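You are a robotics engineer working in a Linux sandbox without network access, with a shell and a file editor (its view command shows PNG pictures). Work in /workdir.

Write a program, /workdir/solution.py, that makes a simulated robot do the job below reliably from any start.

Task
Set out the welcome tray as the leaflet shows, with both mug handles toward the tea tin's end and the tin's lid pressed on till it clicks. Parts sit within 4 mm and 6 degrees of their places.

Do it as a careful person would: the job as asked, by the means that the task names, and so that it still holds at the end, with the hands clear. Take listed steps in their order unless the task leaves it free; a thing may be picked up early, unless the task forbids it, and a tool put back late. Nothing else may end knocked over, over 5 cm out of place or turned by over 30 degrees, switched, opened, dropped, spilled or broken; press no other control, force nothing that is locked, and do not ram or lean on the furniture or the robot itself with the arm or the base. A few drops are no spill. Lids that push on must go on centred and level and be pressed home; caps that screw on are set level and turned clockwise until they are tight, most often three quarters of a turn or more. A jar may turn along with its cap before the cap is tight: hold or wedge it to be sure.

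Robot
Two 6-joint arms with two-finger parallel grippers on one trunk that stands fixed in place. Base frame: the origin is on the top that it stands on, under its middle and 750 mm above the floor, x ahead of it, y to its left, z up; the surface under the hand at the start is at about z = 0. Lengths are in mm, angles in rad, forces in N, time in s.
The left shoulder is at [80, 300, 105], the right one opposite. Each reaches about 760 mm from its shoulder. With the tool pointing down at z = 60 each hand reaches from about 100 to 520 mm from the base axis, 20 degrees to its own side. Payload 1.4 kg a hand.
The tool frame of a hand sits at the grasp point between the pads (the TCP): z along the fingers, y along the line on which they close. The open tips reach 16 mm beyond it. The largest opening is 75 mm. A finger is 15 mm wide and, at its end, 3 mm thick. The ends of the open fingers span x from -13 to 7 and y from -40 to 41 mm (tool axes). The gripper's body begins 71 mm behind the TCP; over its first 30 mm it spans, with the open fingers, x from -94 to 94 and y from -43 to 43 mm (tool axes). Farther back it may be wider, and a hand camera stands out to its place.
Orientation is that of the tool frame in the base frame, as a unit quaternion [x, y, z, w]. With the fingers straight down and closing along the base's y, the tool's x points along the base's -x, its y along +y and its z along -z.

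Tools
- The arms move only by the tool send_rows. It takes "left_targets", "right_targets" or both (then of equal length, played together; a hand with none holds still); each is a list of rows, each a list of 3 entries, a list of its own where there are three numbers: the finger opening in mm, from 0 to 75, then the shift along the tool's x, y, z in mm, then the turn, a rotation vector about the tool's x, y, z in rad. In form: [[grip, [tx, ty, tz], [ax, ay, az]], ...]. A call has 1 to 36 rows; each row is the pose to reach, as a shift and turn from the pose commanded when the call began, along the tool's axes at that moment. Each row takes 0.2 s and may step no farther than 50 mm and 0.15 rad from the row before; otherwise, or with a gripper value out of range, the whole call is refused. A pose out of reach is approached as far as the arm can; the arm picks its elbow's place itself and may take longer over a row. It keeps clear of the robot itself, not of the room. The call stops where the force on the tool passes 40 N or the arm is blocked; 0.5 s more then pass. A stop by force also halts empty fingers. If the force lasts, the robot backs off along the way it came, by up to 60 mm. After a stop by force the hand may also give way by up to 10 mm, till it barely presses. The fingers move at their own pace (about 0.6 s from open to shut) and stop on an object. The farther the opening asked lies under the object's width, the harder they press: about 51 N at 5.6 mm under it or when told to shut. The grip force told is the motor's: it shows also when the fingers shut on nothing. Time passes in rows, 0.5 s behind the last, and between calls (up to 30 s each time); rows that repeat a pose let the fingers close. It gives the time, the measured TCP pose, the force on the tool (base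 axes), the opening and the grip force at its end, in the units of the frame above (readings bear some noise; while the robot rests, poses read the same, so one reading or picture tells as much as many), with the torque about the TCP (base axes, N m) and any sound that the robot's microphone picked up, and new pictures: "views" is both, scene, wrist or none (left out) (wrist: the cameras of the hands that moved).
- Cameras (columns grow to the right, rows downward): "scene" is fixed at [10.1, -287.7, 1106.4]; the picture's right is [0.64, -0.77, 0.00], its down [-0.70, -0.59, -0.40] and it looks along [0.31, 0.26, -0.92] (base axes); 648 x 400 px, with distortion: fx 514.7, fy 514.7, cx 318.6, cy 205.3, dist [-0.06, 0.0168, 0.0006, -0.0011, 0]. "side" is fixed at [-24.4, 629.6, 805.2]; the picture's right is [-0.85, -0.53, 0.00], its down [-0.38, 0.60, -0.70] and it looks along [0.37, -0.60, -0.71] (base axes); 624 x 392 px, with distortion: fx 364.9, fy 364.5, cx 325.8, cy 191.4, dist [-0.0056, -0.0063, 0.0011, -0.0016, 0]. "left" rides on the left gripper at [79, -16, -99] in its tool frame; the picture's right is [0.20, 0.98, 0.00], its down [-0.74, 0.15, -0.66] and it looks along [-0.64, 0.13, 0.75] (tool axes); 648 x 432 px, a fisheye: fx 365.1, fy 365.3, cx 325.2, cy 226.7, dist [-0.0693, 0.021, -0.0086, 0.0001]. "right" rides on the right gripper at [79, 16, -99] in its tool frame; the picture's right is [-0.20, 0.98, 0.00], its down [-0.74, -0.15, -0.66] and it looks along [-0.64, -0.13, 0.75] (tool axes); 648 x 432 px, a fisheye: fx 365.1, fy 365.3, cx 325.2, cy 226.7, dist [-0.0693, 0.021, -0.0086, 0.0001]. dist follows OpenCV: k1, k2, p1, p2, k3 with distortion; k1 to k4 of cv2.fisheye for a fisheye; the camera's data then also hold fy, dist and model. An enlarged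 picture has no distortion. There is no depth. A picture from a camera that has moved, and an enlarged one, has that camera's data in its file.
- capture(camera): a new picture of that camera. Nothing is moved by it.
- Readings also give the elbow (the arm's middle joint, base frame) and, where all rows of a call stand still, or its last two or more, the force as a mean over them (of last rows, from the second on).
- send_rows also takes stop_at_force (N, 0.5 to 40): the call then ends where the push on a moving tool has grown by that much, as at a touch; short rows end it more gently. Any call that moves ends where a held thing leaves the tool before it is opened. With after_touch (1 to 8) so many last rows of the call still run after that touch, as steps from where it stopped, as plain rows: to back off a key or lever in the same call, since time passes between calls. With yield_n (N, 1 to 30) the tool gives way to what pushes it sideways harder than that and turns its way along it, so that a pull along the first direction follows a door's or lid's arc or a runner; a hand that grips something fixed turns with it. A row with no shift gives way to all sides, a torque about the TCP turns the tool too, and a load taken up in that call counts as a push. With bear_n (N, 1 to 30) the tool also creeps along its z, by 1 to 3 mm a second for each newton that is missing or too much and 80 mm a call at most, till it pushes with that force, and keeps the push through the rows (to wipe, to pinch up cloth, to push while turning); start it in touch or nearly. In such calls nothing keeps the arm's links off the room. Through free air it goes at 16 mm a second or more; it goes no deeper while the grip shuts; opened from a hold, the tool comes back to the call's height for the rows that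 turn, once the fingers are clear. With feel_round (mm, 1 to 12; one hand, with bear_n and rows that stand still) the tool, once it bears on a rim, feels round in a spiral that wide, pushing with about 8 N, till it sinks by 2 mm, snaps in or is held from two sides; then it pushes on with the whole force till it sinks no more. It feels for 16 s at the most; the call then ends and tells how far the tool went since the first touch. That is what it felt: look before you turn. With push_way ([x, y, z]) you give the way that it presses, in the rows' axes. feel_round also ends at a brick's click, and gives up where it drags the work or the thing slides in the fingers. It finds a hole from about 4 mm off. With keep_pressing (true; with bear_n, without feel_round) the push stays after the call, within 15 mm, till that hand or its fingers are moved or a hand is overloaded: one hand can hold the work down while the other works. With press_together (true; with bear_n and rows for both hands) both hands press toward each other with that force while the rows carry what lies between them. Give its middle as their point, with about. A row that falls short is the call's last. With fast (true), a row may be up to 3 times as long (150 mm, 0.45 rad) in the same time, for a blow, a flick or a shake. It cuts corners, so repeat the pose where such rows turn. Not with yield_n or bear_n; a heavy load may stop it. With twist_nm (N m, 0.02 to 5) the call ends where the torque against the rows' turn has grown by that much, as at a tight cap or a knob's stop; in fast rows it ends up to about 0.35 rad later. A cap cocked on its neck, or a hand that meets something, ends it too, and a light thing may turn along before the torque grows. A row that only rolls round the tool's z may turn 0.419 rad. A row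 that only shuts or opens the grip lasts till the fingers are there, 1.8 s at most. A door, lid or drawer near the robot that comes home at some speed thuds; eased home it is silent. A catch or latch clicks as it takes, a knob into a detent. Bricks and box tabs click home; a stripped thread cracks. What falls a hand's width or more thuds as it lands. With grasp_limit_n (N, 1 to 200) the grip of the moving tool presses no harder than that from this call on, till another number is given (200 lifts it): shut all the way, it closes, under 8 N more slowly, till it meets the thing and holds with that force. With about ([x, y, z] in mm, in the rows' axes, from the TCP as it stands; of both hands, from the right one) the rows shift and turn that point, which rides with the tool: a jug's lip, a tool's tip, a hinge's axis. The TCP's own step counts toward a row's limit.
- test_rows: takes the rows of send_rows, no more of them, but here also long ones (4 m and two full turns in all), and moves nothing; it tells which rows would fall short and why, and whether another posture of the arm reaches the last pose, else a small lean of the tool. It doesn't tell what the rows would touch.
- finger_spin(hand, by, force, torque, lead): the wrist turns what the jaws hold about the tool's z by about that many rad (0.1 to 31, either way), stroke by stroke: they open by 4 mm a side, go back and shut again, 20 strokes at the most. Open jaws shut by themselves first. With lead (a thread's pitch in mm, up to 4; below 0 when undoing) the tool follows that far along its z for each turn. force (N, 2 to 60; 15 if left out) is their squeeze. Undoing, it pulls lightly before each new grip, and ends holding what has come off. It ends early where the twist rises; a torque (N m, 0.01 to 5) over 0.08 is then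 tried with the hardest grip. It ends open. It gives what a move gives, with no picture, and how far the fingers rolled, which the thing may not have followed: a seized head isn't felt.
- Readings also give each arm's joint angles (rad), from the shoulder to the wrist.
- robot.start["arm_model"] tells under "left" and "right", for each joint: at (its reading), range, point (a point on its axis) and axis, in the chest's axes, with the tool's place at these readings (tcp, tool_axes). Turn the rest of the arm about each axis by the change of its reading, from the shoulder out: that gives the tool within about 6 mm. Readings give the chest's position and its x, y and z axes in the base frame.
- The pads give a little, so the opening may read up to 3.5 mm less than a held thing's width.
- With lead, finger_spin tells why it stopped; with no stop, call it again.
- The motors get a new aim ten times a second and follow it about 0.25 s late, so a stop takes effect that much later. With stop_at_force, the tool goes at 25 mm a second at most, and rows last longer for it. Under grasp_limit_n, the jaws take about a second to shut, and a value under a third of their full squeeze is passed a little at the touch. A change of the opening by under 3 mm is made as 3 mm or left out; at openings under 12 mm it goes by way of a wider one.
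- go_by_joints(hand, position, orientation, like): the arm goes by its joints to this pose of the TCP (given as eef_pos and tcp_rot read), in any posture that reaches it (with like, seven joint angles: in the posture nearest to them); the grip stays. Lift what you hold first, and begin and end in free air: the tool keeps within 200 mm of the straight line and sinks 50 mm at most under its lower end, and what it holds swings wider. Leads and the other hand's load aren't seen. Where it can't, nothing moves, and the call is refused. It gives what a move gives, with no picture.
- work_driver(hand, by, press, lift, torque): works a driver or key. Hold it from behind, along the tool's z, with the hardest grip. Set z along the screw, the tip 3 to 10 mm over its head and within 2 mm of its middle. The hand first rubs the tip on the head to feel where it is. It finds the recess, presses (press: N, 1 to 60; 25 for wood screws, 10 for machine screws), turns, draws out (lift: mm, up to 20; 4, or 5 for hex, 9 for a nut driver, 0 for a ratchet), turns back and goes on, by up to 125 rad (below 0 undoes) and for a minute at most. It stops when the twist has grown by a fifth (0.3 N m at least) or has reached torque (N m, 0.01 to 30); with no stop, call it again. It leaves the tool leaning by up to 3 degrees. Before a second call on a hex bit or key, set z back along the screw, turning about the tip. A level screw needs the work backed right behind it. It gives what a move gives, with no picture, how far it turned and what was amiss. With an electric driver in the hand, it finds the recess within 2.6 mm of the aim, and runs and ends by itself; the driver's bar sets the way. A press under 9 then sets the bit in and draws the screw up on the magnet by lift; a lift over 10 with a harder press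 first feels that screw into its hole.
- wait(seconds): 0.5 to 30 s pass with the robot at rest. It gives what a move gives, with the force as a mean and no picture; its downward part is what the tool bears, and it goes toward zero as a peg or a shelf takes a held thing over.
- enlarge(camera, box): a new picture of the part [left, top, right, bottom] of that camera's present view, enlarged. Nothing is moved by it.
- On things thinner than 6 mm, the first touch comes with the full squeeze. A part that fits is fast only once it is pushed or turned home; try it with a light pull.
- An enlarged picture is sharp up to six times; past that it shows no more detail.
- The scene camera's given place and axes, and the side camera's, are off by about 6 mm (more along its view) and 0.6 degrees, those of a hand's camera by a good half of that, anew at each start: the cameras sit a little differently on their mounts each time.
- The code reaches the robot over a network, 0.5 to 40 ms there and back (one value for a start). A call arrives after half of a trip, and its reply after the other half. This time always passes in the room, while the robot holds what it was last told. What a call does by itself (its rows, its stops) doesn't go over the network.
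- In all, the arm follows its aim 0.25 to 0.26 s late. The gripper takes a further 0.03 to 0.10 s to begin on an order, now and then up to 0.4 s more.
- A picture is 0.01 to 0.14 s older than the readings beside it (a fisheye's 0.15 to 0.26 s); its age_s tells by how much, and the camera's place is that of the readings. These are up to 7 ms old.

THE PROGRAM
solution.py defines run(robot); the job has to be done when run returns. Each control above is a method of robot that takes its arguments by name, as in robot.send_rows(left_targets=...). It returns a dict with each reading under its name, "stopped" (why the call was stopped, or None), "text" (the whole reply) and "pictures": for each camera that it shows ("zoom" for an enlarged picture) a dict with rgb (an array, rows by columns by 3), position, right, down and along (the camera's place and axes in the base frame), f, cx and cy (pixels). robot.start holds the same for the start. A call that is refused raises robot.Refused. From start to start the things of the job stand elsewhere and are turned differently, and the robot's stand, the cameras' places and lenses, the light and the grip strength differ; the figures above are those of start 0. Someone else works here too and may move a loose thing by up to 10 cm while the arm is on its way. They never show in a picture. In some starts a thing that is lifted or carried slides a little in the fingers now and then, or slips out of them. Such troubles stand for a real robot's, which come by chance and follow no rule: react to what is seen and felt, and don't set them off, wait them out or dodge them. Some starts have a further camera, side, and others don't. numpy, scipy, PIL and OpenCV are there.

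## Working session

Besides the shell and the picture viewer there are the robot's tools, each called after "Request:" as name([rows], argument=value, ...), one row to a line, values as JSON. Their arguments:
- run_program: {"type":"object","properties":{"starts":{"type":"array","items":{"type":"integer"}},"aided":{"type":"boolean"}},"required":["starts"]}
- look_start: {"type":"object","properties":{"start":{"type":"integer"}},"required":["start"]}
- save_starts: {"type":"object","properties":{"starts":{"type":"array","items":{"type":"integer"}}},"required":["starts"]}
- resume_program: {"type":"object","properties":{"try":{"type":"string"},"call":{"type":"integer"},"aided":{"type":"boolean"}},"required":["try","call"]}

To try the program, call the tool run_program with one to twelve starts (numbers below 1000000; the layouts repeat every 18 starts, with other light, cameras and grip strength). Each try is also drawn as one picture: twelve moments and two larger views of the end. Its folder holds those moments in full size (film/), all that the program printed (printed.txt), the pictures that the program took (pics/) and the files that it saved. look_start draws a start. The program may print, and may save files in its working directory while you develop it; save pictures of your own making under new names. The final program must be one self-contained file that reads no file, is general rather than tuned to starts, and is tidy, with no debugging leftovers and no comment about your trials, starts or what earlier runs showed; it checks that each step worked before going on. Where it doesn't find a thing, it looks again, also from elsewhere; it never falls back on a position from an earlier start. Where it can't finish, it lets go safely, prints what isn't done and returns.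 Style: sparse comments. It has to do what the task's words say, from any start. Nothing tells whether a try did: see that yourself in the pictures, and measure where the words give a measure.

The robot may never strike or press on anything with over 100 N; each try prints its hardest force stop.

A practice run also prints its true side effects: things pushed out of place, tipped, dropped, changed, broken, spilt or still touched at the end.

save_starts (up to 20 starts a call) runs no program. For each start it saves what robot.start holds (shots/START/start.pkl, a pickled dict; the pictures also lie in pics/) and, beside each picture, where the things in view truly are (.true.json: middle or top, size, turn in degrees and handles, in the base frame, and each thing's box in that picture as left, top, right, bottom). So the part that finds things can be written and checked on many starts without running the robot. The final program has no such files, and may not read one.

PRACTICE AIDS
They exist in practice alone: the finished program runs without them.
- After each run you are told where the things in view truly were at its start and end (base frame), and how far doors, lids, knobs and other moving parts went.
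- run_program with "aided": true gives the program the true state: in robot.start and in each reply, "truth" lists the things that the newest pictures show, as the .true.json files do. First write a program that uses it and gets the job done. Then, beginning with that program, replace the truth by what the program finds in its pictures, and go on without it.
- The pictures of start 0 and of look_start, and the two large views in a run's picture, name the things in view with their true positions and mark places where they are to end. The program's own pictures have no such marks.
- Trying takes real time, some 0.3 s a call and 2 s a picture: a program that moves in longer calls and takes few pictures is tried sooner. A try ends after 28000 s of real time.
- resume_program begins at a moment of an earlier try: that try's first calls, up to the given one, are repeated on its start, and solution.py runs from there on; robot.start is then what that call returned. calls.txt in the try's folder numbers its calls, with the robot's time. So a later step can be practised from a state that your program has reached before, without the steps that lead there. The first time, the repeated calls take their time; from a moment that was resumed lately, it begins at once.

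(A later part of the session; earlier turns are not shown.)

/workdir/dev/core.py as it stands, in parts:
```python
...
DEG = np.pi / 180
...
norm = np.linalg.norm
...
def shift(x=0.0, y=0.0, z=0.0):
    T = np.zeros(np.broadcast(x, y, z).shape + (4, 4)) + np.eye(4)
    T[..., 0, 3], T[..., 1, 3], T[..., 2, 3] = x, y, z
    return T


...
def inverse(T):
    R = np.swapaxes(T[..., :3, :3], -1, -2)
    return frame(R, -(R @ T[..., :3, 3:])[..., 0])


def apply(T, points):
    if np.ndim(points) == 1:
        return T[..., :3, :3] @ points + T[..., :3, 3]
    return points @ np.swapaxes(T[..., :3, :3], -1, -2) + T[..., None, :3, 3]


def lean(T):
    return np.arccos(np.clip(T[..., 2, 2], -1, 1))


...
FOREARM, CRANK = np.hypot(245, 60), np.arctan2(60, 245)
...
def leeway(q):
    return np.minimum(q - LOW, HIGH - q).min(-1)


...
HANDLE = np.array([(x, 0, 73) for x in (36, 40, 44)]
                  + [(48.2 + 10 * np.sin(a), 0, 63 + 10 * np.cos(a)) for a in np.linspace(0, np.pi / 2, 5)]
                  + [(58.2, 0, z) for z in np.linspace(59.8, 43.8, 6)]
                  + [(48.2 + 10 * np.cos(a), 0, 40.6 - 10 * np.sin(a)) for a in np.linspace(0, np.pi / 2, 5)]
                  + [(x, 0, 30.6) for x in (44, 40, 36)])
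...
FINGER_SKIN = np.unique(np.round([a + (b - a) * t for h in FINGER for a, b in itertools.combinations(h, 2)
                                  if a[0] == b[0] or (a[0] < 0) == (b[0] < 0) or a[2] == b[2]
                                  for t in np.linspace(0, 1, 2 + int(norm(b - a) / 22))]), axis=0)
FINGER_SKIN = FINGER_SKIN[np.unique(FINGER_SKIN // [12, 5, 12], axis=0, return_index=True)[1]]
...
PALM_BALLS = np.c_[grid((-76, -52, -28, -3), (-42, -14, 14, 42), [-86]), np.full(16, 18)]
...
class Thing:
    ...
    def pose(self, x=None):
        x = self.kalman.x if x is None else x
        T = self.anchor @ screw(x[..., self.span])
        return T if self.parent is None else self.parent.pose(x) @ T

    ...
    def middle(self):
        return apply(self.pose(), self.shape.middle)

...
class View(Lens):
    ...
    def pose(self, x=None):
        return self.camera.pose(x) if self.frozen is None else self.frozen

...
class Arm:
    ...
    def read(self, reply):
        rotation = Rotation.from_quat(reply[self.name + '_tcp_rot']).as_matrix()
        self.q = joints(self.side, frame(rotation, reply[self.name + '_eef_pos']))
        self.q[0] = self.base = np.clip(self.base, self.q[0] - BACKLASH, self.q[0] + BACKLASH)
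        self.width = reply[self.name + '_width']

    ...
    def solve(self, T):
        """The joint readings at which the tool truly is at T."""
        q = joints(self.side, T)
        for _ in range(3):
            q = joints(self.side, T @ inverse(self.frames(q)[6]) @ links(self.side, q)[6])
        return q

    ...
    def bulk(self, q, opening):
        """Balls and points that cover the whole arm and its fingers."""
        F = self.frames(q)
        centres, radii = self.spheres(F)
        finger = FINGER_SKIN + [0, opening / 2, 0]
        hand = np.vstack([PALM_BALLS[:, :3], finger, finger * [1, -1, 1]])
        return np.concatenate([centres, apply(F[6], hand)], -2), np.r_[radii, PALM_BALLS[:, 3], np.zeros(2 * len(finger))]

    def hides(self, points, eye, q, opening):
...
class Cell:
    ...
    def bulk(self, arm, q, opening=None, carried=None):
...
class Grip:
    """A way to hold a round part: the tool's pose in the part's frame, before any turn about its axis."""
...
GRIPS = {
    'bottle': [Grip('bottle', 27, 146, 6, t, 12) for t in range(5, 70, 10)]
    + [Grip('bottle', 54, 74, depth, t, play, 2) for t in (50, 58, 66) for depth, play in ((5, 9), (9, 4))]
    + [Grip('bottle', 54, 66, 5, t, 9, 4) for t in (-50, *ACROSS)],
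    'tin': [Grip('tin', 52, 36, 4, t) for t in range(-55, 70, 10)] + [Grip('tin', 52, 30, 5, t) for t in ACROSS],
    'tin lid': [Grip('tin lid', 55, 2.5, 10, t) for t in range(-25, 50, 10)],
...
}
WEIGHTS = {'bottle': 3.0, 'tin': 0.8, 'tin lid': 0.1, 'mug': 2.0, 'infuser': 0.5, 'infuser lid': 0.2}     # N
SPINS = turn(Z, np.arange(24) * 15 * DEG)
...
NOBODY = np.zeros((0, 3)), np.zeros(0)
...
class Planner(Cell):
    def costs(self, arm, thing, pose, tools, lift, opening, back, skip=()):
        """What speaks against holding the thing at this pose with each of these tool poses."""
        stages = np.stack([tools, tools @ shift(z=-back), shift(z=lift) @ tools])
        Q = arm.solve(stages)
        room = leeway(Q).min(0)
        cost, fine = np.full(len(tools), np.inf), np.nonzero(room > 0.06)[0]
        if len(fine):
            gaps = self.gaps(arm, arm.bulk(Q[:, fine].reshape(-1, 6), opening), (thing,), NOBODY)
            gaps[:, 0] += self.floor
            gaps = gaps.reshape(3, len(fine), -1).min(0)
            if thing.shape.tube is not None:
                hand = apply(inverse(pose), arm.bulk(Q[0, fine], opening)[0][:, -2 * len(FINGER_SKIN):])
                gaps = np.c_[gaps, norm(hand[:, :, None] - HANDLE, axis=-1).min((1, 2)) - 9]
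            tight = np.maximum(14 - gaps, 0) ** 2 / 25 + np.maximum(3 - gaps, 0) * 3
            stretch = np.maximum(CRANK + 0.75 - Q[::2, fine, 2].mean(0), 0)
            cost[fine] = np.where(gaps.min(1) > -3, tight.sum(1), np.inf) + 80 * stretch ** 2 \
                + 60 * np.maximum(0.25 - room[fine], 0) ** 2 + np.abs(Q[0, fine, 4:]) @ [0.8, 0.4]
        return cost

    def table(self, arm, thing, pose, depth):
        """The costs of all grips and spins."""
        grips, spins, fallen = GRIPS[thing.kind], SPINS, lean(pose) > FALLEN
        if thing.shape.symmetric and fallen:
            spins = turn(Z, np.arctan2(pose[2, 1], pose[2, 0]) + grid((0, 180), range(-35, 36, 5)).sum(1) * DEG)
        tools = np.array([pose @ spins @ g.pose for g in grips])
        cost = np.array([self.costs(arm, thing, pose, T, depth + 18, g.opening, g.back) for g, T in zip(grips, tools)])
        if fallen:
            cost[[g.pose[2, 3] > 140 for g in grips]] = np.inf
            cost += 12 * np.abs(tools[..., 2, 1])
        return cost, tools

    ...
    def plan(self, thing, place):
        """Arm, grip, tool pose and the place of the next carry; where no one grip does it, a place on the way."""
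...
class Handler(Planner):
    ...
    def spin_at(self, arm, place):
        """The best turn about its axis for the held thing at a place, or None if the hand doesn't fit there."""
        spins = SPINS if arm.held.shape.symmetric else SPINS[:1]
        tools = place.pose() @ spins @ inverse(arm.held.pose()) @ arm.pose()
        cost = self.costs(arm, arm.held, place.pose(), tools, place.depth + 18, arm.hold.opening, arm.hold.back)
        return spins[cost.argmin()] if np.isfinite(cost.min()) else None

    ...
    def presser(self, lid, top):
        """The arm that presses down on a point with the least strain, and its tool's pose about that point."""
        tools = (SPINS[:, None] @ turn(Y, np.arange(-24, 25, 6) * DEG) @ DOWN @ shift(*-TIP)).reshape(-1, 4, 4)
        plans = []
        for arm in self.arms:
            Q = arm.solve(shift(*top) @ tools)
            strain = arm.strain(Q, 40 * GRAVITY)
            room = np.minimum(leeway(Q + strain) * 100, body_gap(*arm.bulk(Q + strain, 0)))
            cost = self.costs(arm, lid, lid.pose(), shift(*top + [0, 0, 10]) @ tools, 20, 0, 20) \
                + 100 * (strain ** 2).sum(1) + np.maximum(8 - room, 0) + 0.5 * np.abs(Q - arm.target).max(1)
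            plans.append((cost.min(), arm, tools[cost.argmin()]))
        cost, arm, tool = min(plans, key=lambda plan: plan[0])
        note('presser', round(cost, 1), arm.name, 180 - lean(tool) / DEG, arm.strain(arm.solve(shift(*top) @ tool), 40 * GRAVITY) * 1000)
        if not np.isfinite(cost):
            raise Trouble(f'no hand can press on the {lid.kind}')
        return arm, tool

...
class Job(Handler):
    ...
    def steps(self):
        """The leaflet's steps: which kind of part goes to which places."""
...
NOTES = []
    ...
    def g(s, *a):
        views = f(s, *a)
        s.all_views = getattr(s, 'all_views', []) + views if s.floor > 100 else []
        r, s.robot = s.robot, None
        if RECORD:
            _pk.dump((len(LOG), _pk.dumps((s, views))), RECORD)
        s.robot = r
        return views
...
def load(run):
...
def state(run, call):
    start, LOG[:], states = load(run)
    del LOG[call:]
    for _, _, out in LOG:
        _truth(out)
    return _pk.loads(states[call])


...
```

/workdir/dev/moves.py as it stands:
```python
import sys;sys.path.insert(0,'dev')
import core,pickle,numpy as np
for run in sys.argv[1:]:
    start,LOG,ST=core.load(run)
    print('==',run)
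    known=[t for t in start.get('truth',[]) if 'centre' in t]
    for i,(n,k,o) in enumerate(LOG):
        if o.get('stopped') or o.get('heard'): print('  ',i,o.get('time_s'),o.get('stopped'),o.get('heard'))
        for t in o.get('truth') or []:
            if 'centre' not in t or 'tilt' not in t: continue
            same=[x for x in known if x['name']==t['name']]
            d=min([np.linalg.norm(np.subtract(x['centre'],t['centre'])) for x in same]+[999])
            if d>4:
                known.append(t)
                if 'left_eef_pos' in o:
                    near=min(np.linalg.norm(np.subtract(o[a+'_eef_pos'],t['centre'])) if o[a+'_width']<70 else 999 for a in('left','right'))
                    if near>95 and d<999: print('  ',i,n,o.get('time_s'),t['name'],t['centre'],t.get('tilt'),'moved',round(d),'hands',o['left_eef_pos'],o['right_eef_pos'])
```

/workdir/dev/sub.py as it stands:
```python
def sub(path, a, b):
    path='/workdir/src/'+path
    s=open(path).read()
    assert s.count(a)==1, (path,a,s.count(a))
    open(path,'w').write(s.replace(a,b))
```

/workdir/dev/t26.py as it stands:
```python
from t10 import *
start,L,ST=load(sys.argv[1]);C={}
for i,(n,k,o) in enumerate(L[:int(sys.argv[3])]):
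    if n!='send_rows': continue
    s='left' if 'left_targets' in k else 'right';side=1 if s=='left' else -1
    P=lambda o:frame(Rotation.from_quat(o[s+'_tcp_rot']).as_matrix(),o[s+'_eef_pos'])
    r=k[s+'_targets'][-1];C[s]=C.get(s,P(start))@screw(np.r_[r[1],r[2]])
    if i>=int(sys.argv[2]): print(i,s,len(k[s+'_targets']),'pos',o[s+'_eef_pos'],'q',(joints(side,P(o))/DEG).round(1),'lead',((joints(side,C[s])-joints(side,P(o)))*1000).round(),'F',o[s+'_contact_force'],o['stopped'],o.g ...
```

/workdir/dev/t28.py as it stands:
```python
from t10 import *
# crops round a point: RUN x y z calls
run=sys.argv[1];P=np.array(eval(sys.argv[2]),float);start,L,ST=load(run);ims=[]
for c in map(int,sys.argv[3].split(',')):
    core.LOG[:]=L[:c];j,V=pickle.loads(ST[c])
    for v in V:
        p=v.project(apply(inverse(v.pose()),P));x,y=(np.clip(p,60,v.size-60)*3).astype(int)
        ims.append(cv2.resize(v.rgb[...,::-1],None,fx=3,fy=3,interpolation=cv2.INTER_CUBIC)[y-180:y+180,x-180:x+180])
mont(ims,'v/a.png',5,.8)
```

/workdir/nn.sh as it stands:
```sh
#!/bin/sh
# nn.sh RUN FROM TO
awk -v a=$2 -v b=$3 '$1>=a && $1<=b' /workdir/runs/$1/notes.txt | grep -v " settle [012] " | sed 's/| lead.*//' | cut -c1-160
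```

View /workdir/runs/017_start25/film.png

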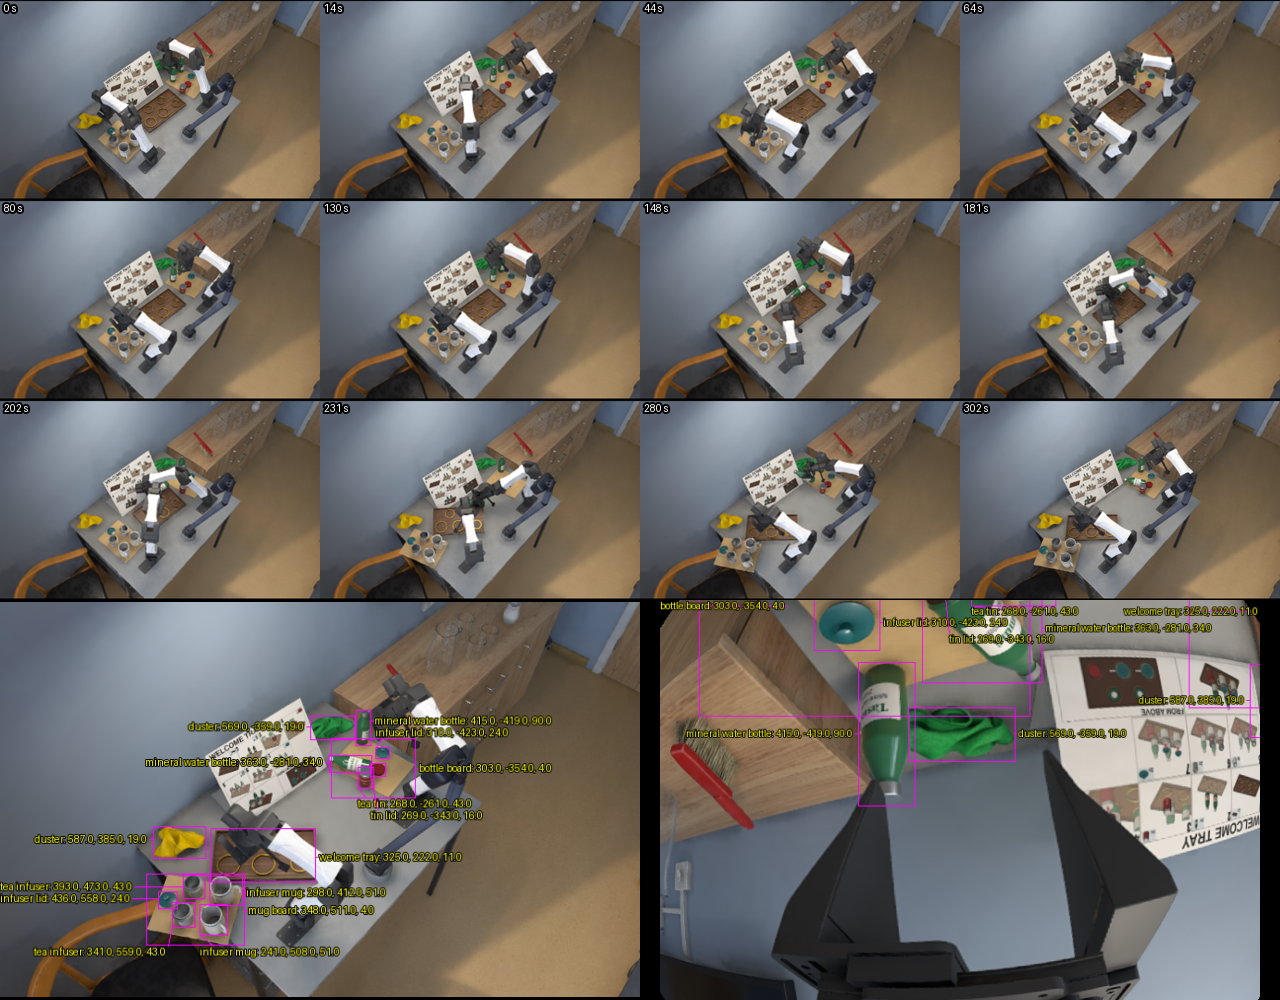

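```bash
cd /workdir && cat runs/01[3-7]*/notes.txt | awk '$2=="width"{k=$3; if($4=="lid"){k=k$4; w=$5}else w=$4; if(k=="bottle"&&w>40)k="body"; n[k]++; if(!(k in lo)||w<lo[k])lo[k]=w; if(w>hi[k])hi[k]=w; s[k]+=w} END{for(k in n)print k,n[k],lo[k],s[k]/n[k],hi[k]}'; grep -h "width bottle [45]" runs/01[3-7]*/notes.txt | awk '{printf $4" "}'; echo; ./nn.sh 017_start20 95 190 | grep -v "^[0-9]* follow [a-z ]*0.[4-9]" | head -40; python3 dev/moves.py 017_start20 017_start18 017_start27 017_start24 017_start30 017_start11 017_start22| cut -c1-170 | head -70
```

```text
tin 34 50.1 50.8882 52.6
body 14 49.9 50.7429 57.6
infuser 50 51.6 52.326 52.9
infuserlid 49 16.3 16.5776 17.1
tinlid 29 53.3 53.6897 54.0
mug 57 66.6 66.9614 67.4
bottle 54 26.4 26.6074 26.7
50.6 50.2 50.2 50.0 49.9 50.1 50.1 50.0 49.9 50.7 50.7 50.3 50.1 57.6 
95 approach bottle true [400.0, -364.0, 90.0] 0 err [ 9.1 -0.2  0.1] 0.1 
99 approach bottle true [400.0, -364.0, 90.0] 0 err [ 9.1 -0.2  0.2] 0.1 
100 width bottle 26.6
106 lifted bottle true [399.0, -365.0, 114.0] 0 err [11.2  1.3 -0.8] 0.5 
107 INJECT bottle 14 24 [ 385.4 -134.2   80. ] 10
109 TROUBLE injected
117 found bottle 0.4 False False [40. 39. 38.]
117 located bottle true [502.0, -237.0, 27.0] 90 err [-16.8  46.8   0.6] -0.2
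117 plan bottle 15.7 right direct [ 29.5  24.6 106.   32.4  25.1 -89.1] 12
123 follow bottle 0.39 212 2
126 follow bottle 0.37 159 1
126 approach bottle true [502.0, -237.0, 27.0] 90 err [-17.2  47.6   1.8] -0.4 
129 approach bottle true [502.0, -237.0, 27.0] 90 err [-17.2  47.6   1.6] -0.4 
130 width bottle 50.3
136 follow bottle 0.39 122 2
137 lifted bottle true [502.0, -238.0, 51.0] 90 err [-16.6  53.8  -4.8] -0.7 
139 TROUBLE something is in the way of the right hand
143 follow bottle 0.29 184 2
144 lifted bottle true [278.0, -61.0, 92.0] 164 err [12.1 18.  53.9] -156.8 
146 TROUBLE something is in the way of the right hand
148 follow bottle 0.11 113 1
149 lifted bottle true [254.0, -52.0, 90.0] 157 err [16.8 23.3 50.3] -152.8 
151 TROUBLE something is in the way of the right hand
153 follow bottle 0.04 106 1
154 lifted bottle true [123.0, -84.0, 65.0] 127 err [46.9 31.8 33.2] -123.9 
159 follow bottle 0.13 132 1
159 hover bottle true [183.0, -168.0, 70.0] 127 err [15.3 47.2 30.1] -126.6 | miss [-2.1 -1.2 18.1] 0.4 0.0 
162 follow bottle 0.16 119 1
162 hover bottle true [184.0, -166.0, 70.0] 127 err [15.2 46.7 31.4] -126.7 | miss [-1.2  1.  19.4] 0.3 0.0 
164 follow bottle 0.11 123 1
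164 hover bottle true [184.0, -166.0, 70.0] 127 err [15.2 46.7 31.4] -126.7 | miss [-1.2  1.  19.4] 0.3 0.0 
166 follow bottle 0.12 113 1
166 hover bottle true [184.0, -166.0, 70.0] 127 err [15.2 46.7 31.4] -126.7 | miss [-1.2  1.  19.4] 0.3 0.0 
166 TROUBLE the bottle is not seen over its place
168 follow bottle 0.18 145 1
169 lifted bottle true [184.0, -166.0, 70.0] 127 err [15.2 46.7 31.4] -126.7 
173 follow bottle 0.07 98 1
173 hover bottle true [410.0, -265.0, 116.0] 0 err [10.6  4.5 -7.7] 0.4 | miss [ 1.  -0.2 18.3] 0.4 0.0 
175 follow bottle 0.08 98 1
175 hover bottle true [410.0, -265.0, 116.0] 0 err [10.6  4.5 -7.6] 0.4 | miss [ 1.  -0.2 18.4] 0.4 0.0 
== 017_start20
   107 send_rows 202.7 mineral water bottle [502.0, -237.0, 27.0] 90 moved 115 hands [122.6, 143.3, 151.9] [341.2, -118.9, 233.8]
   145 send_rows 269.1 mineral water bottle [224.0, 81.0, 92.0] 0 moved 5 hands [158.3, 95.6, 180.7] [262.4, -41.8, 132.1]
   149 send_rows 275.5 welcome tray [221.0, 27.0, 11.0] 0 moved 74 hands [158.3, 95.5, 180.9] [124.5, -67.3, 103.0]
   149 send_rows 275.5 mineral water bottle [177.0, 93.0, 92.0] 0 moved 49 hands [158.3, 95.5, 180.9] [124.5, -67.3, 103.0]
   180 send_rows 317.8 tea tin [310.0, -254.0, 43.0] 0 moved 4 hands [247.2, 328.2, 258.3] [408.3, -263.1, 96.6]
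   186 324.9 None thud
== 017_start18
   64 send_rows 152.6 mineral water bottle [367.0, 83.0, 125.0] 1 moved 382 hands [319.9, 211.7, 131.2] [357.6, 86.8, 221.1]
   70 send_rows 157.5 mineral water bottle [364.0, 79.0, 106.0] 1 moved 20 hands [319.8, 211.6, 131.1] [355.1, 85.3, 202.5]
   76 send_rows 161.8 mineral water bottle [362.0, 83.0, 107.0] 0 moved 5 hands [319.5, 211.5, 130.8] [352.3, 87.5, 203.7]
   79 send_rows 165.6 mineral water bottle [363.0, 81.0, 92.0] 1 moved 14 hands [319.5, 211.5, 130.7] [355.2, 85.1, 188.8]
   128 236.3 stopped in row 8 (right hand): the held thing left the tool; the commanded pose is now the measured one None
   128 send_rows 236.3 mineral water bottle [333.0, -105.0, 43.0] 96 moved 89 hands [362.3, 177.4, 240.8] [365.9, -77.6, 163.6]
   201 send_rows 338.3 tea tin [402.0, -175.0, 40.0] 56 moved 58 hands [195.2, 11.1, 133.0] [335.7, -161.4, 110.3]
   202 send_rows 340.0 tea tin [451.0, -183.0, 26.0] 90 moved 52 hands [195.2, 11.1, 133.0] [334.1, -161.6, 109.6]
   247 send_rows 411.6 tea tin [437.0, -290.0, 34.0] 90 moved 6 hands [194.8, 10.9, 132.9] [440.6, -290.5, 41.0]
   312 send_rows 489.7 tin lid [359.0, -316.0, 16.0] 0 moved 31 hands [149.0, 62.5, 229.0] [336.8, -266.3, 80.6]
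   371 562.2 None snap
   440 send_rows 657.4 infuser mug [272.0, 305.0, 51.0] 0 moved 26 hands [279.7, 284.8, 123.9] [188.6, -23.7, 192.2]
== 017_start27
   69 send_rows 151.4 mineral water bottle [389.0, 131.0, 125.0] 4 moved 330 hands [257.9, 177.6, 136.2] [380.9, 127.6, 219.7]
   75 send_rows 156.2 mineral water bottle [387.0, 125.0, 122.0] 1 moved 7 hands [257.8, 177.6, 136.0] [384.3, 124.4, 217.0]
   79 send_rows 159.1 mineral water bottle [386.0, 124.0, 102.0] 1 moved 20 hands [257.8, 177.6, 136.0] [382.7, 125.7, 197.8]
   81 send_rows 161.0 mineral water bottle [387.0, 125.0, 108.0] 0 moved 6 hands [257.7, 177.6, 135.9] [382.5, 125.8, 203.1]
   85 send_rows 163.7 mineral water bottle [387.0, 127.0, 112.0] 0 moved 4 hands [257.7, 177.5, 135.9] [381.8, 126.7, 207.1]
   88 send_rows 167.7 mineral water bottle [386.0, 126.0, 92.0] 0 moved 10 hands [257.6, 177.7, 135.4] [381.7, 127.1, 187.7]
   246 340.9 None snap
   316 send_rows 437.6 infuser mug [287.0, 334.0, 51.0] 0 moved 24 hands [284.9, 319.7, 129.3] [211.5, 26.2, 161.8]
   390 send_rows 555.7 tea infuser [390.0, 198.0, 40.0] 83 moved 101 hands [343.7, 199.3, 202.2] [185.8, -133.6, 192.5]
   568 779.5 stopped in row 4 (left hand): the held thing left the tool; the commanded pose is now the measured one None
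== 017_start24
   118 send_rows 210.8 mineral water bottle [457.0, -113.0, 27.0] 90 moved 137 hands [263.7, 61.5, 128.1] [425.5, -161.2, 222.9]
   269 404.7 None snap
   292 send_rows 439.0 infuser mug [263.0, 263.0, 51.0] 0 moved 18 hands [288.0, 240.2, 126.8] [125.7, -132.4, 150.0]
   552 send_rows 783.8 infuser lid [326.0, 74.0, 26.0] 134 moved 119 hands [195.9, 217.7, 230.9] [307.9, 96.4, 180.6]
== 017_start30
   193 292.9 None thud
   193 send_rows 292.9 tin lid [301.0, -198.0, 24.0] 42 moved 51 hands [212.0, -34.4, 182.9] [291.2, -187.2, 137.6]
== 017_start11
   222 343.9 None snap
   288 send_rows 433.9 infuser mug [214.0, 269.0, 51.0] 0 moved 29 hands [228.4, 237.0, 121.6] [129.2, -113.7, 195.6]
   417 send_rows 612.0 tea infuser [319.0, 176.0, 43.0] 0 moved 9 hands [298.5, 117.6, 178.3] [93.1, -137.2, 232.2]
   500 send_rows 708.7 infuser lid [274.0, -295.0, 25.0] 37 moved 60 hands [254.2, 108.8, 181.4] [281.7, -256.5, 156.3]
== 017_start22
   58 send_rows 139.4 mineral water bottle [456.0, -138.0, 123.0] 1 moved 33 hands [450.3, -133.5, 222.8] [250.3, -329.8, 260.7]
   63 send_rows 143.6 mineral water bottle [465.0, -42.0, 142.0] 1 moved 98 hands [458.7, -38.6, 240.0] [250.3, -329.7, 260.8]
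   64 send_rows 144.9 mineral water bottle [463.0, -40.0, 82.0] 0 moved 60 hands [459.7, 12.1, 265.7] [250.3, -329.8, 260.8]
   89 send_rows 183.6 mineral water bottle [465.0, -44.0, 112.0] 1 moved 30 hands [460.8, -45.1, 207.5] [249.9, -329.7, 259.8]
   132 send_rows 237.9 mineral water bottle [312.0, -134.0, 117.0] 1 moved 27 hands [308.0, -135.7, 213.2] [249.5, -330.1, 261.4]
   257 376.5 None snap
   320 send_rows 469.2 infuser mug [260.0, 463.0, 51.0] 0 moved 44 hands [278.6, 434.1, 136.1] [239.3, 67.2, 200.8]
   496 send_rows 689.9 infuser lid [359.0, -100.0, 16.0] 3 moved 79 hands [163.2, 205.0, 239.9] [347.8, -70.9, 128.4]
```

```bash
cd /workdir && ./nn.sh 017_start30 190 206 | head -8; echo; ./nn.sh 017_start18 100 145 | grep -v "^[0-9]* follow [a-z ]*0.[5-9]" | head -30; echo; ./nn.sh 017_start27 560 580 | grep -v "^[0-9]* follow [a-z ]*0.[5-9]" | head;  python3 dev/t28.py 017_start20 "(508,-237,27)" 112,115,116,117,122,123,126,129
```

```text
191 follow tin lid 0.64 109 2
191 follow tray 0.7 912 2
191 follow tin 0.53 240 2
192 follow infuser lid 0.52 152 3
192 lifted tin lid true [282.0, -246.0, 41.0] 0 err [ 3.4 -0.6  0.3] 0.5 
193 INJECT tin lid 6 13 [ 300.8 -204.5  105.7] 3
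194 STOP/SOUND None thud
195 TROUBLE injected

102 settle 3 1.5 0.2
105 approach bottle true [392.0, -502.0, 40.0] 80 err [ 0.7  7.4 -1.7] -0.9 
107 width bottle 50.7
113 follow bottle 0.48 154 2
114 lifted bottle true [394.0, -504.0, 63.0] 80 err [ 1.2  6.6 -0.3] -2.6 
114 route right 7 [60. 60.]
121 hover bottle true [369.0, -42.0, 123.0] 1 err [-5.2  6.6 -0.2] 0.0 | miss [-1.3 -4.4 30.8] 0.9 0.0 | host [-6.2  5.8  2.3] 1.3 
123 TROUBLE something is in the way of the right hand
129 STOP/SOUND stopped in row 8 (right hand): the held thing left the tool; the commanded pose is now the measured one None
133 found bottle 0.61 False False [61. 61. 61. 60. 59. 57. 49.]
133 located bottle true [333.0, -105.0, 43.0] 96 err [-5.   5.  -0.5] -1.4
133 plan bottle 11.5 right direct [ 26.5  -5.1 134.2  14.2 -29.4 -37.9] 13
141 approach bottle true [333.0, -105.0, 43.0] 96 err [-4.7  5.2 -0.1] -0.6 
145 approach bottle true [333.0, -105.0, 43.0] 96 err [-4.9  5.5 -0.1] -0.5 

560 approach infuser lid true [460.0, 379.0, 24.0] 0 err [ 1.9 -6.6 -1. ] 0.1 
561 width infuser lid 16.3
567 follow infuser 0.48 145 2
568 lifted infuser lid true [461.0, 380.0, 46.0] 1 err [ 1.3 -6.7 -0.5] -0.6 
568 route left 10 [60. 60.]
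569 STOP/SOUND stopped in row 4 (left hand): the held thing left the tool; the commanded pose is now the measured one None
569 TROUBLE stopped in row 4 (left hand): the held thing left the tool; the commanded pose is now the measured one
578 found infuser lid 0.77 False True [77. 71. 69. 68. 66. 64. 20. 18.  9.]
578 located infuser lid true [461.0, 369.0, 24.0] 0 err [ 1.6 -6.7 -1. ] 0.0
578 plan infuser lid 0.0 left direct [10.  26.9 89.9 48.2  0.2 -0.8] 4Traceback (most recent call last):
  File "/workdir/dev/t28.py", line 5, in <module>
    core.LOG[:]=L[:c];j,V=pickle.loads(ST[c])
                                       ~~^^^
KeyError: 112
```

```bash
cd /workdir && grep -E "^(19[5-9]|20[0-9]) " runs/017_start30/notes.txt | head -6 | cut -c1-150; grep -E "^1(1[4-9]|2[0-9]) " runs/017_start18/notes.txt | cut -c1-150; python3 dev/t26.py 017_start18 113 130 | cut -c1-200; sed -i 's/^for c in map(int,sys.argv\[3\].split(.,.)):/lo,hi=map(int,sys.argv[3].split("-"))\nfor c in [c for c in sorted(ST) if lo<=c<=hi]:/; s/np.clip(p,60,v.size-60)\*3/np.clip(p,H,v.size-H)*S/; s/fx=3,fy=3/fx=S,fy=S/; s/^run=sys.argv\[1\];/H=int(sys.argv[4]) if len(sys.argv)>4 else 60;S=180\/H;run=sys.argv[1];/' dev/t28.py; python3 dev/t28.py 017_start20 "(508,-237,27)" 109-130 150
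```

```text
195 TROUBLE injected
204 found tin lid 0.79 False False [79. 71. 67. 40. 40. 37. 33. 28. 28. 23.  6.]
204 located tin lid true [301.0, -198.0, 24.0] 42 err [ 3.3 -0.2  0.9] 96.3
204 plan tin lid inf left direct [ -65.1   69.1  115.6 -121.6    2.    23.6] 0
204 TROUBLE no grip reaches the tin lid and its place
204 plan tin lid inf left direct [ -65.1   69.1  115.6 -121.6    2.    23.6] 0
114 follow tin lid 0.73 111 3
114 follow infuser lid 0.56 213 3
114 lifted bottle true [394.0, -504.0, 63.0] 80 err [ 1.2  6.6 -0.3] -2.6 | lead [ 1.6  5.7 -4.6 -3.7  0.4 -0.7]
114 route right 7 [60. 60.]
118 settle 2 1.1 0.3
121 follow bottle 0.56 226 2
121 follow tray 0.64 1125 2
121 hover bottle true [369.0, -42.0, 123.0] 1 err [-5.2  6.6 -0.2] 0.0 | miss [-1.3 -4.4 30.8] 0.9 0.0 | host [-6.2  5.8  2.3] 1.3 | lead [-0.6 -1.4  
123 TROUBLE something is in the way of the right hand
129 STOP/SOUND stopped in row 8 (right hand): the held thing left the tool; the commanded pose is now the measured one None
114 right 36 pos [443.9, -91.2, 200.5] q [ 24.4  -4.4 110.9  13.2 -10.    3.5] lead [  0. -16. -16. -48.  -8.  -1.] F [1.8, 0.9, -1.5] None None
115 right 9 pos [366.6, -35.0, 144.4] q [ 38.1 -12.5 137.1 -13.1  -8.   -4.8] lead [ -1. -22. -10. -59. -11.  -5.] F [-1.2, -0.6, -3.4] None None
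116 right 2 pos [364.6, -36.2, 145.3] q [ 37.6 -13.1 137.5 -12.9  -9.2  -4.9] lead [ -5. -19. -13. -44.  -9.  -2.] F [0.1, -0.1, -2.8] None None
117 right 2 pos [364.2, -38.2, 143.1] q [ 37.5 -13.2 137.5 -12.3  -9.2  -4.8] lead [ -2. -11. -20. -42.  -5.   1.] F [0.0, 0.3, -2.8] None None
121 right 4 pos [370.3, -31.1, 146.4] q [ 37.3 -11.9 139.7 -20.2 -10.1  -4.6] lead [  2.   0.   1. -14.   3.   5.] F [-0.2, 1.3, -0.8] None None
122 right 2 pos [368.6, -29.2, 146.2] q [ 37.9 -11.9 139.9 -20.4  -9.4  -4.5] lead [-1.  6. 11. 10.  4.  2.] F [0.0, -1.0, 2.3] None None
123 right 3 pos [368.7, -29.5, 145.7] q [ 37.9 -11.9 139.8 -20.3  -9.5  -4.4] lead [-2. 11. 16. 37.  6.  0.] F [-0.9, 0.1, 3.3] None None
124 right 4 pos [366.0, -33.0, 147.1] q [ 37.9 -12.9 138.3 -15.7  -9.1  -4.7] lead [ -2.  -2. -11.  39.  -0.   5.] F [0.4, 1.2, -1.0] None None
125 left 16 pos [362.2, 177.4, 240.7] q [-28.8   0.9  78.9  77.2  -1.   52.8] lead [ 5.  2. -1.  1.  6.  8.] F [-1.8, -2.1, -1.5] None None
128 right 16 pos [365.9, -77.6, 163.6] q [ 38.3  -9.9 115.9  26.4  -1.6 -26.5] lead [   3.   56. -397.  702.  147. -403.] F [-1.6, -0.8, -3.1] stopped in row 8 (right hand): the held thing left the to
129 right 18 pos [299.7, -202.5, 170.5] q [  9.2   1.3  94.6  79.  -20.    1.1] lead [  102.   466. -1162.   895.   484.  -122.] F [-1.4, 0.3, -1.4] None None
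```

View /workdir/v/a.png

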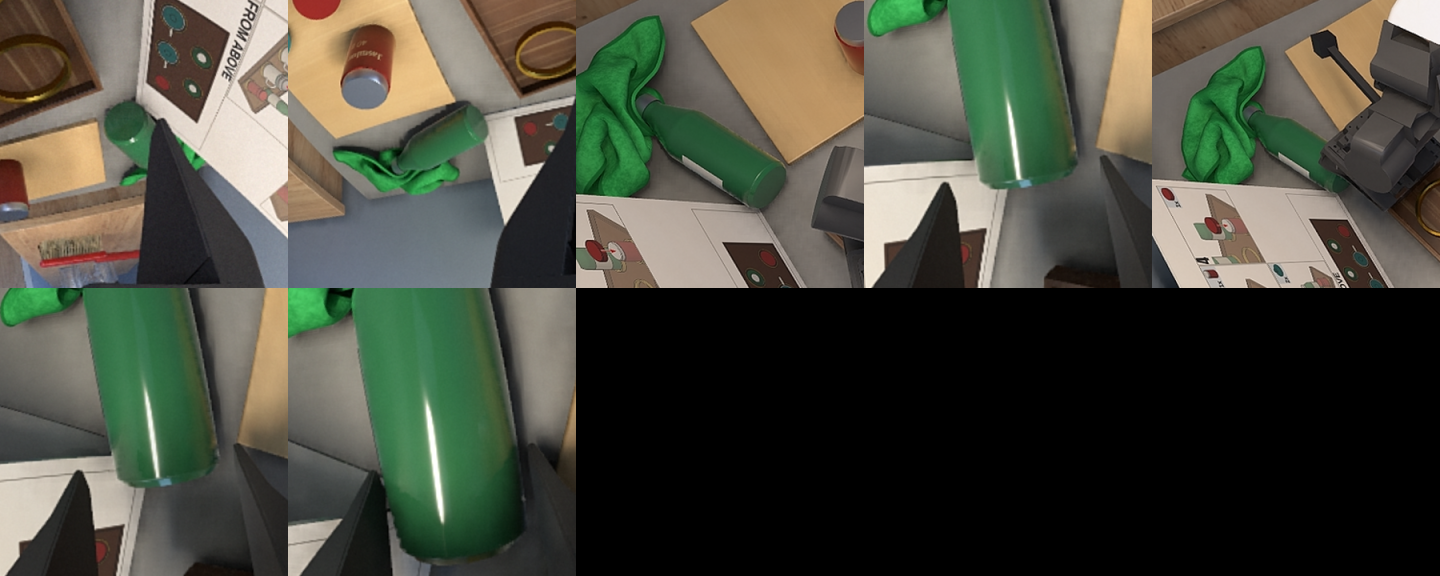

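```bash
cd /workdir && python3 - <<'E'
import sys; sys.path.insert(0,'dev')
from core import *
start,L,ST=load('017_start18')
for i in range(113,130):
    n,k,o=L[i]
    print(i,n,o.get('time_s'),o.get('right_width'),o.get('right_grip_force'),[(t['centre'],t['tilt']) for t in o.get('truth',[]) if 'water bottle' in t['name'] and t['centre'][1]<30])
E
python3 dev/t28.py 017_start18 "(365,-40,100)" 121-133 150
```

```text
113 enlarge None None None [([394.0, -504.0, 63.0], 80)]
114 send_rows 216.1 50.7 50.8 [([447.0, -95.0, 182.0], 12)]
115 send_rows 218.6 50.7 50.6 [([372.0, -39.0, 124.0], 1)]
116 send_rows 219.6 50.7 50.1 [([369.0, -39.0, 125.0], 1)]
117 send_rows 220.5 50.7 50.4 [([369.0, -41.0, 123.0], 1)]
118 wait 221.5 50.7 49.8 [([369.0, -42.0, 123.0], 1)]
119 capture None None None [([369.0, -42.0, 123.0], 1)]
120 capture None None None [([369.0, -42.0, 123.0], 1)]
121 send_rows 224.4 43.4 43.8 [([370.0, -41.0, 92.0], 1)]
122 send_rows 225.3 43.4 44.1 [([370.0, -40.0, 92.0], 1)]
123 send_rows 226.5 43.4 44.2 [([370.0, -40.0, 92.0], 1)]
124 send_rows 227.8 43.3 43.7 [([367.0, -43.0, 93.0], 3)]
125 send_rows 232.4 43.2 43.1 [([367.0, -43.0, 93.0], 3)]
126 wait 233.4 43.2 43.1 [([367.0, -43.0, 93.0], 3)]
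127 capture None None None [([367.0, -43.0, 93.0], 3)]
128 send_rows 236.3 0.0 39.2 [([333.0, -105.0, 43.0], 96)]
129 send_rows 240.9 0.0 39.3 [([333.0, -105.0, 43.0], 96)]
```

View /workdir/v/a.png

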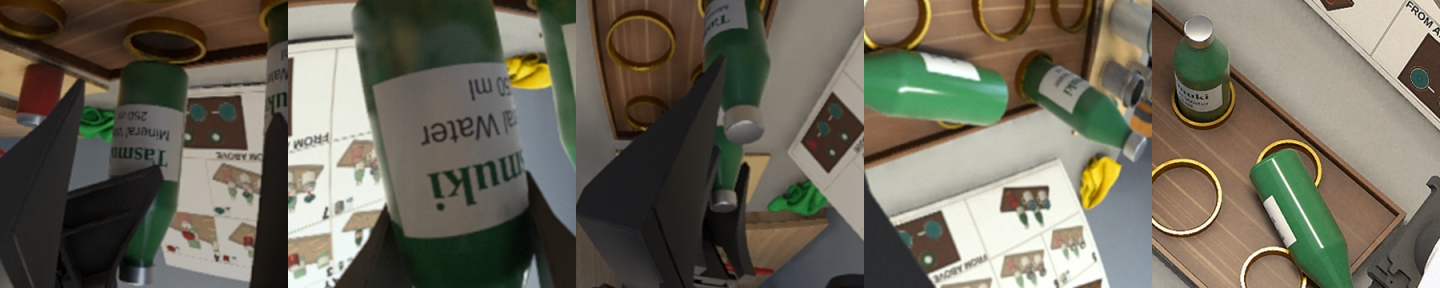

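```bash
cd /workdir && cat > /tmp/e.py <<'E'
import sys; sys.path.insert(0,'dev')
from sub import sub
sub('d_arm.py','''        finger = FINGER_SKIN + [0, opening / 2, 0]
        hand = np.vstack([PALM_BALLS[:, :3], finger, finger * [1, -1, 1]])
        return np.concatenate([centres, apply(F[6], hand)], -2), np.r_[radii, PALM_BALLS[:, 3], np.zeros(2 * len(finger))]
''','''        finger = apply(shift(y=opening / 2), FINGER_SKIN)
        hand = [apply(F[6], points) for points in (PALM_BALLS[:, :3], finger, finger * [1, -1, 1])]
        return np.concatenate([centres, *hand], -2), np.r_[radii, PALM_BALLS[:, 3], np.zeros(2 * len(FINGER_SKIN))]
''')
s=open('src/f_plan.py').read()
a=s.index('    def costs(');b=s.index('    def table(')
s=s[:a]+'''    def costs(self, arm, thing, pose, tools, lift, grip):
        """What speaks against holding the thing at this pose with each of these tool poses."""
        Q = arm.solve(np.stack([tools, shift(z=lift) @ tools, tools @ shift(z=-grip.back)]))
        room = leeway(Q).min(0)
        cost, fine = np.full(len(tools), np.inf), np.nonzero(room > 0.06)[0]
        if len(fine):
            Q = Q[[0, 1, 2, 0]][:, fine]
            openings = np.repeat([grip.opening] * 3 + [(grip.opening + grip.width) / 2], len(fine))
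            points, radii = arm.bulk(Q.reshape(-1, 6), openings)
            gaps = self.gaps(arm, (points, radii), (thing,), NOBODY).reshape(4, len(fine), -1)
            gaps[..., 0] += self.floor
            pinches, gaps = gaps[3].min(1) < 0, gaps.min(0)
            if thing.shape.tube is not None:
                fingers = apply(inverse(pose), points[:len(fine), -2 * len(FINGER_SKIN):])
                gaps = np.c_[gaps, norm(fingers[:, :, None] - HANDLE, axis=-1).min((1, 2)) - 9]
            tight = np.maximum(14 - gaps, 0) ** 2 / 25 + np.maximum(3 - gaps, 0) * 3
            stretch = np.maximum(CRANK + 0.75 - Q[:2, :, 2].mean(0), 0)
            cost[fine] = np.where(pinches | (gaps.min(1) < -3), np.inf, tight.sum(1)) + 80 * stretch ** 2 \\
                + 60 * np.maximum(0.25 - room[fine], 0) ** 2 + np.abs(Q[0, :, 4:]) @ [0.8, 0.4]
        return cost

'''+s[b:]
s=s.replace("depth + 18, g.opening, g.back)","depth + 18, g)")
s=s.replace("WEIGHTS = {","FIST = Grip('tin lid', 0, 15, 0, 0, 0)\nWEIGHTS = {")
open('src/f_plan.py','w').write(s)
sub('g_hand.py','place.depth + 18, arm.hold.opening, arm.hold.back)','place.depth + 18, arm.hold)')
sub('g_hand.py','@ tools, 20, 0, 20)','@ tools, 20, FIST)')
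E
python3 /tmp/e.py && ./build.sh && cat > dev/t32.py <<'E'
from t10 import *
# plan table for a thing at a recorded state: RUN CALL KIND
j,V=state(sys.argv[1],int(sys.argv[2]));kind=sys.argv[3]
t=max([t for t in j.parts[kind] if t.known and t not in j.done],key=lambda t:lean(t.pose()))
print(t.middle(),lean(t.pose())/DEG,t.pose()[:3,2])
for a in j.arms:
    c,T=j.table(a,t,t.pose(),8)
    print(a.name,[(k,round(c[k].min(),1),round(abs(T[k,c[k].argmin(),2,1]),2)) for k in range(len(c)) if np.isfinite(c[k].min())])
p=next(p for k,ps in j.steps() if k==kind for p in ps if p not in j.done.values())
j.plan(t,p);print(NOTES[-1])
E
python3 dev/t32.py 017_start25 81 bottle | sed 's/np.float64//g'; python3 -c "
import sys; sys.path.insert(0,'dev')
from core import *
print(FIST.back,[(g.back) for g in GRIPS['bottle']])"
```

```text
[ 392.  -145.6   32.3] 89.76318915857166 [0.1 1.  0. ]
left [(13, (23.3), (0.0))]
right [(11, (21.1), (0.17)), (14, (19.9), (0.0)), (16, (20.1), (0.09)), (17, (18.1), (0.0))]
81 plan bottle 24.8 right direct [ 43.2  39.1  79.3  69.5  23.6 -39.5] 11
20.0 [np.float64(36.0), np.float64(36.0), np.float64(40.0), np.float64(40.0), np.float64(44.0), np.float64(44.0), np.float64(44.0), np.float64(64.0), np.float64(64.0), np.float64(64.0), np.float64(60.0), np.float64(60.0), np.float64(56.0), np.float64(72.0), np.float64(56.0), np.float64(60.0), np.float64(60.0), np.float64(56.0)]
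```

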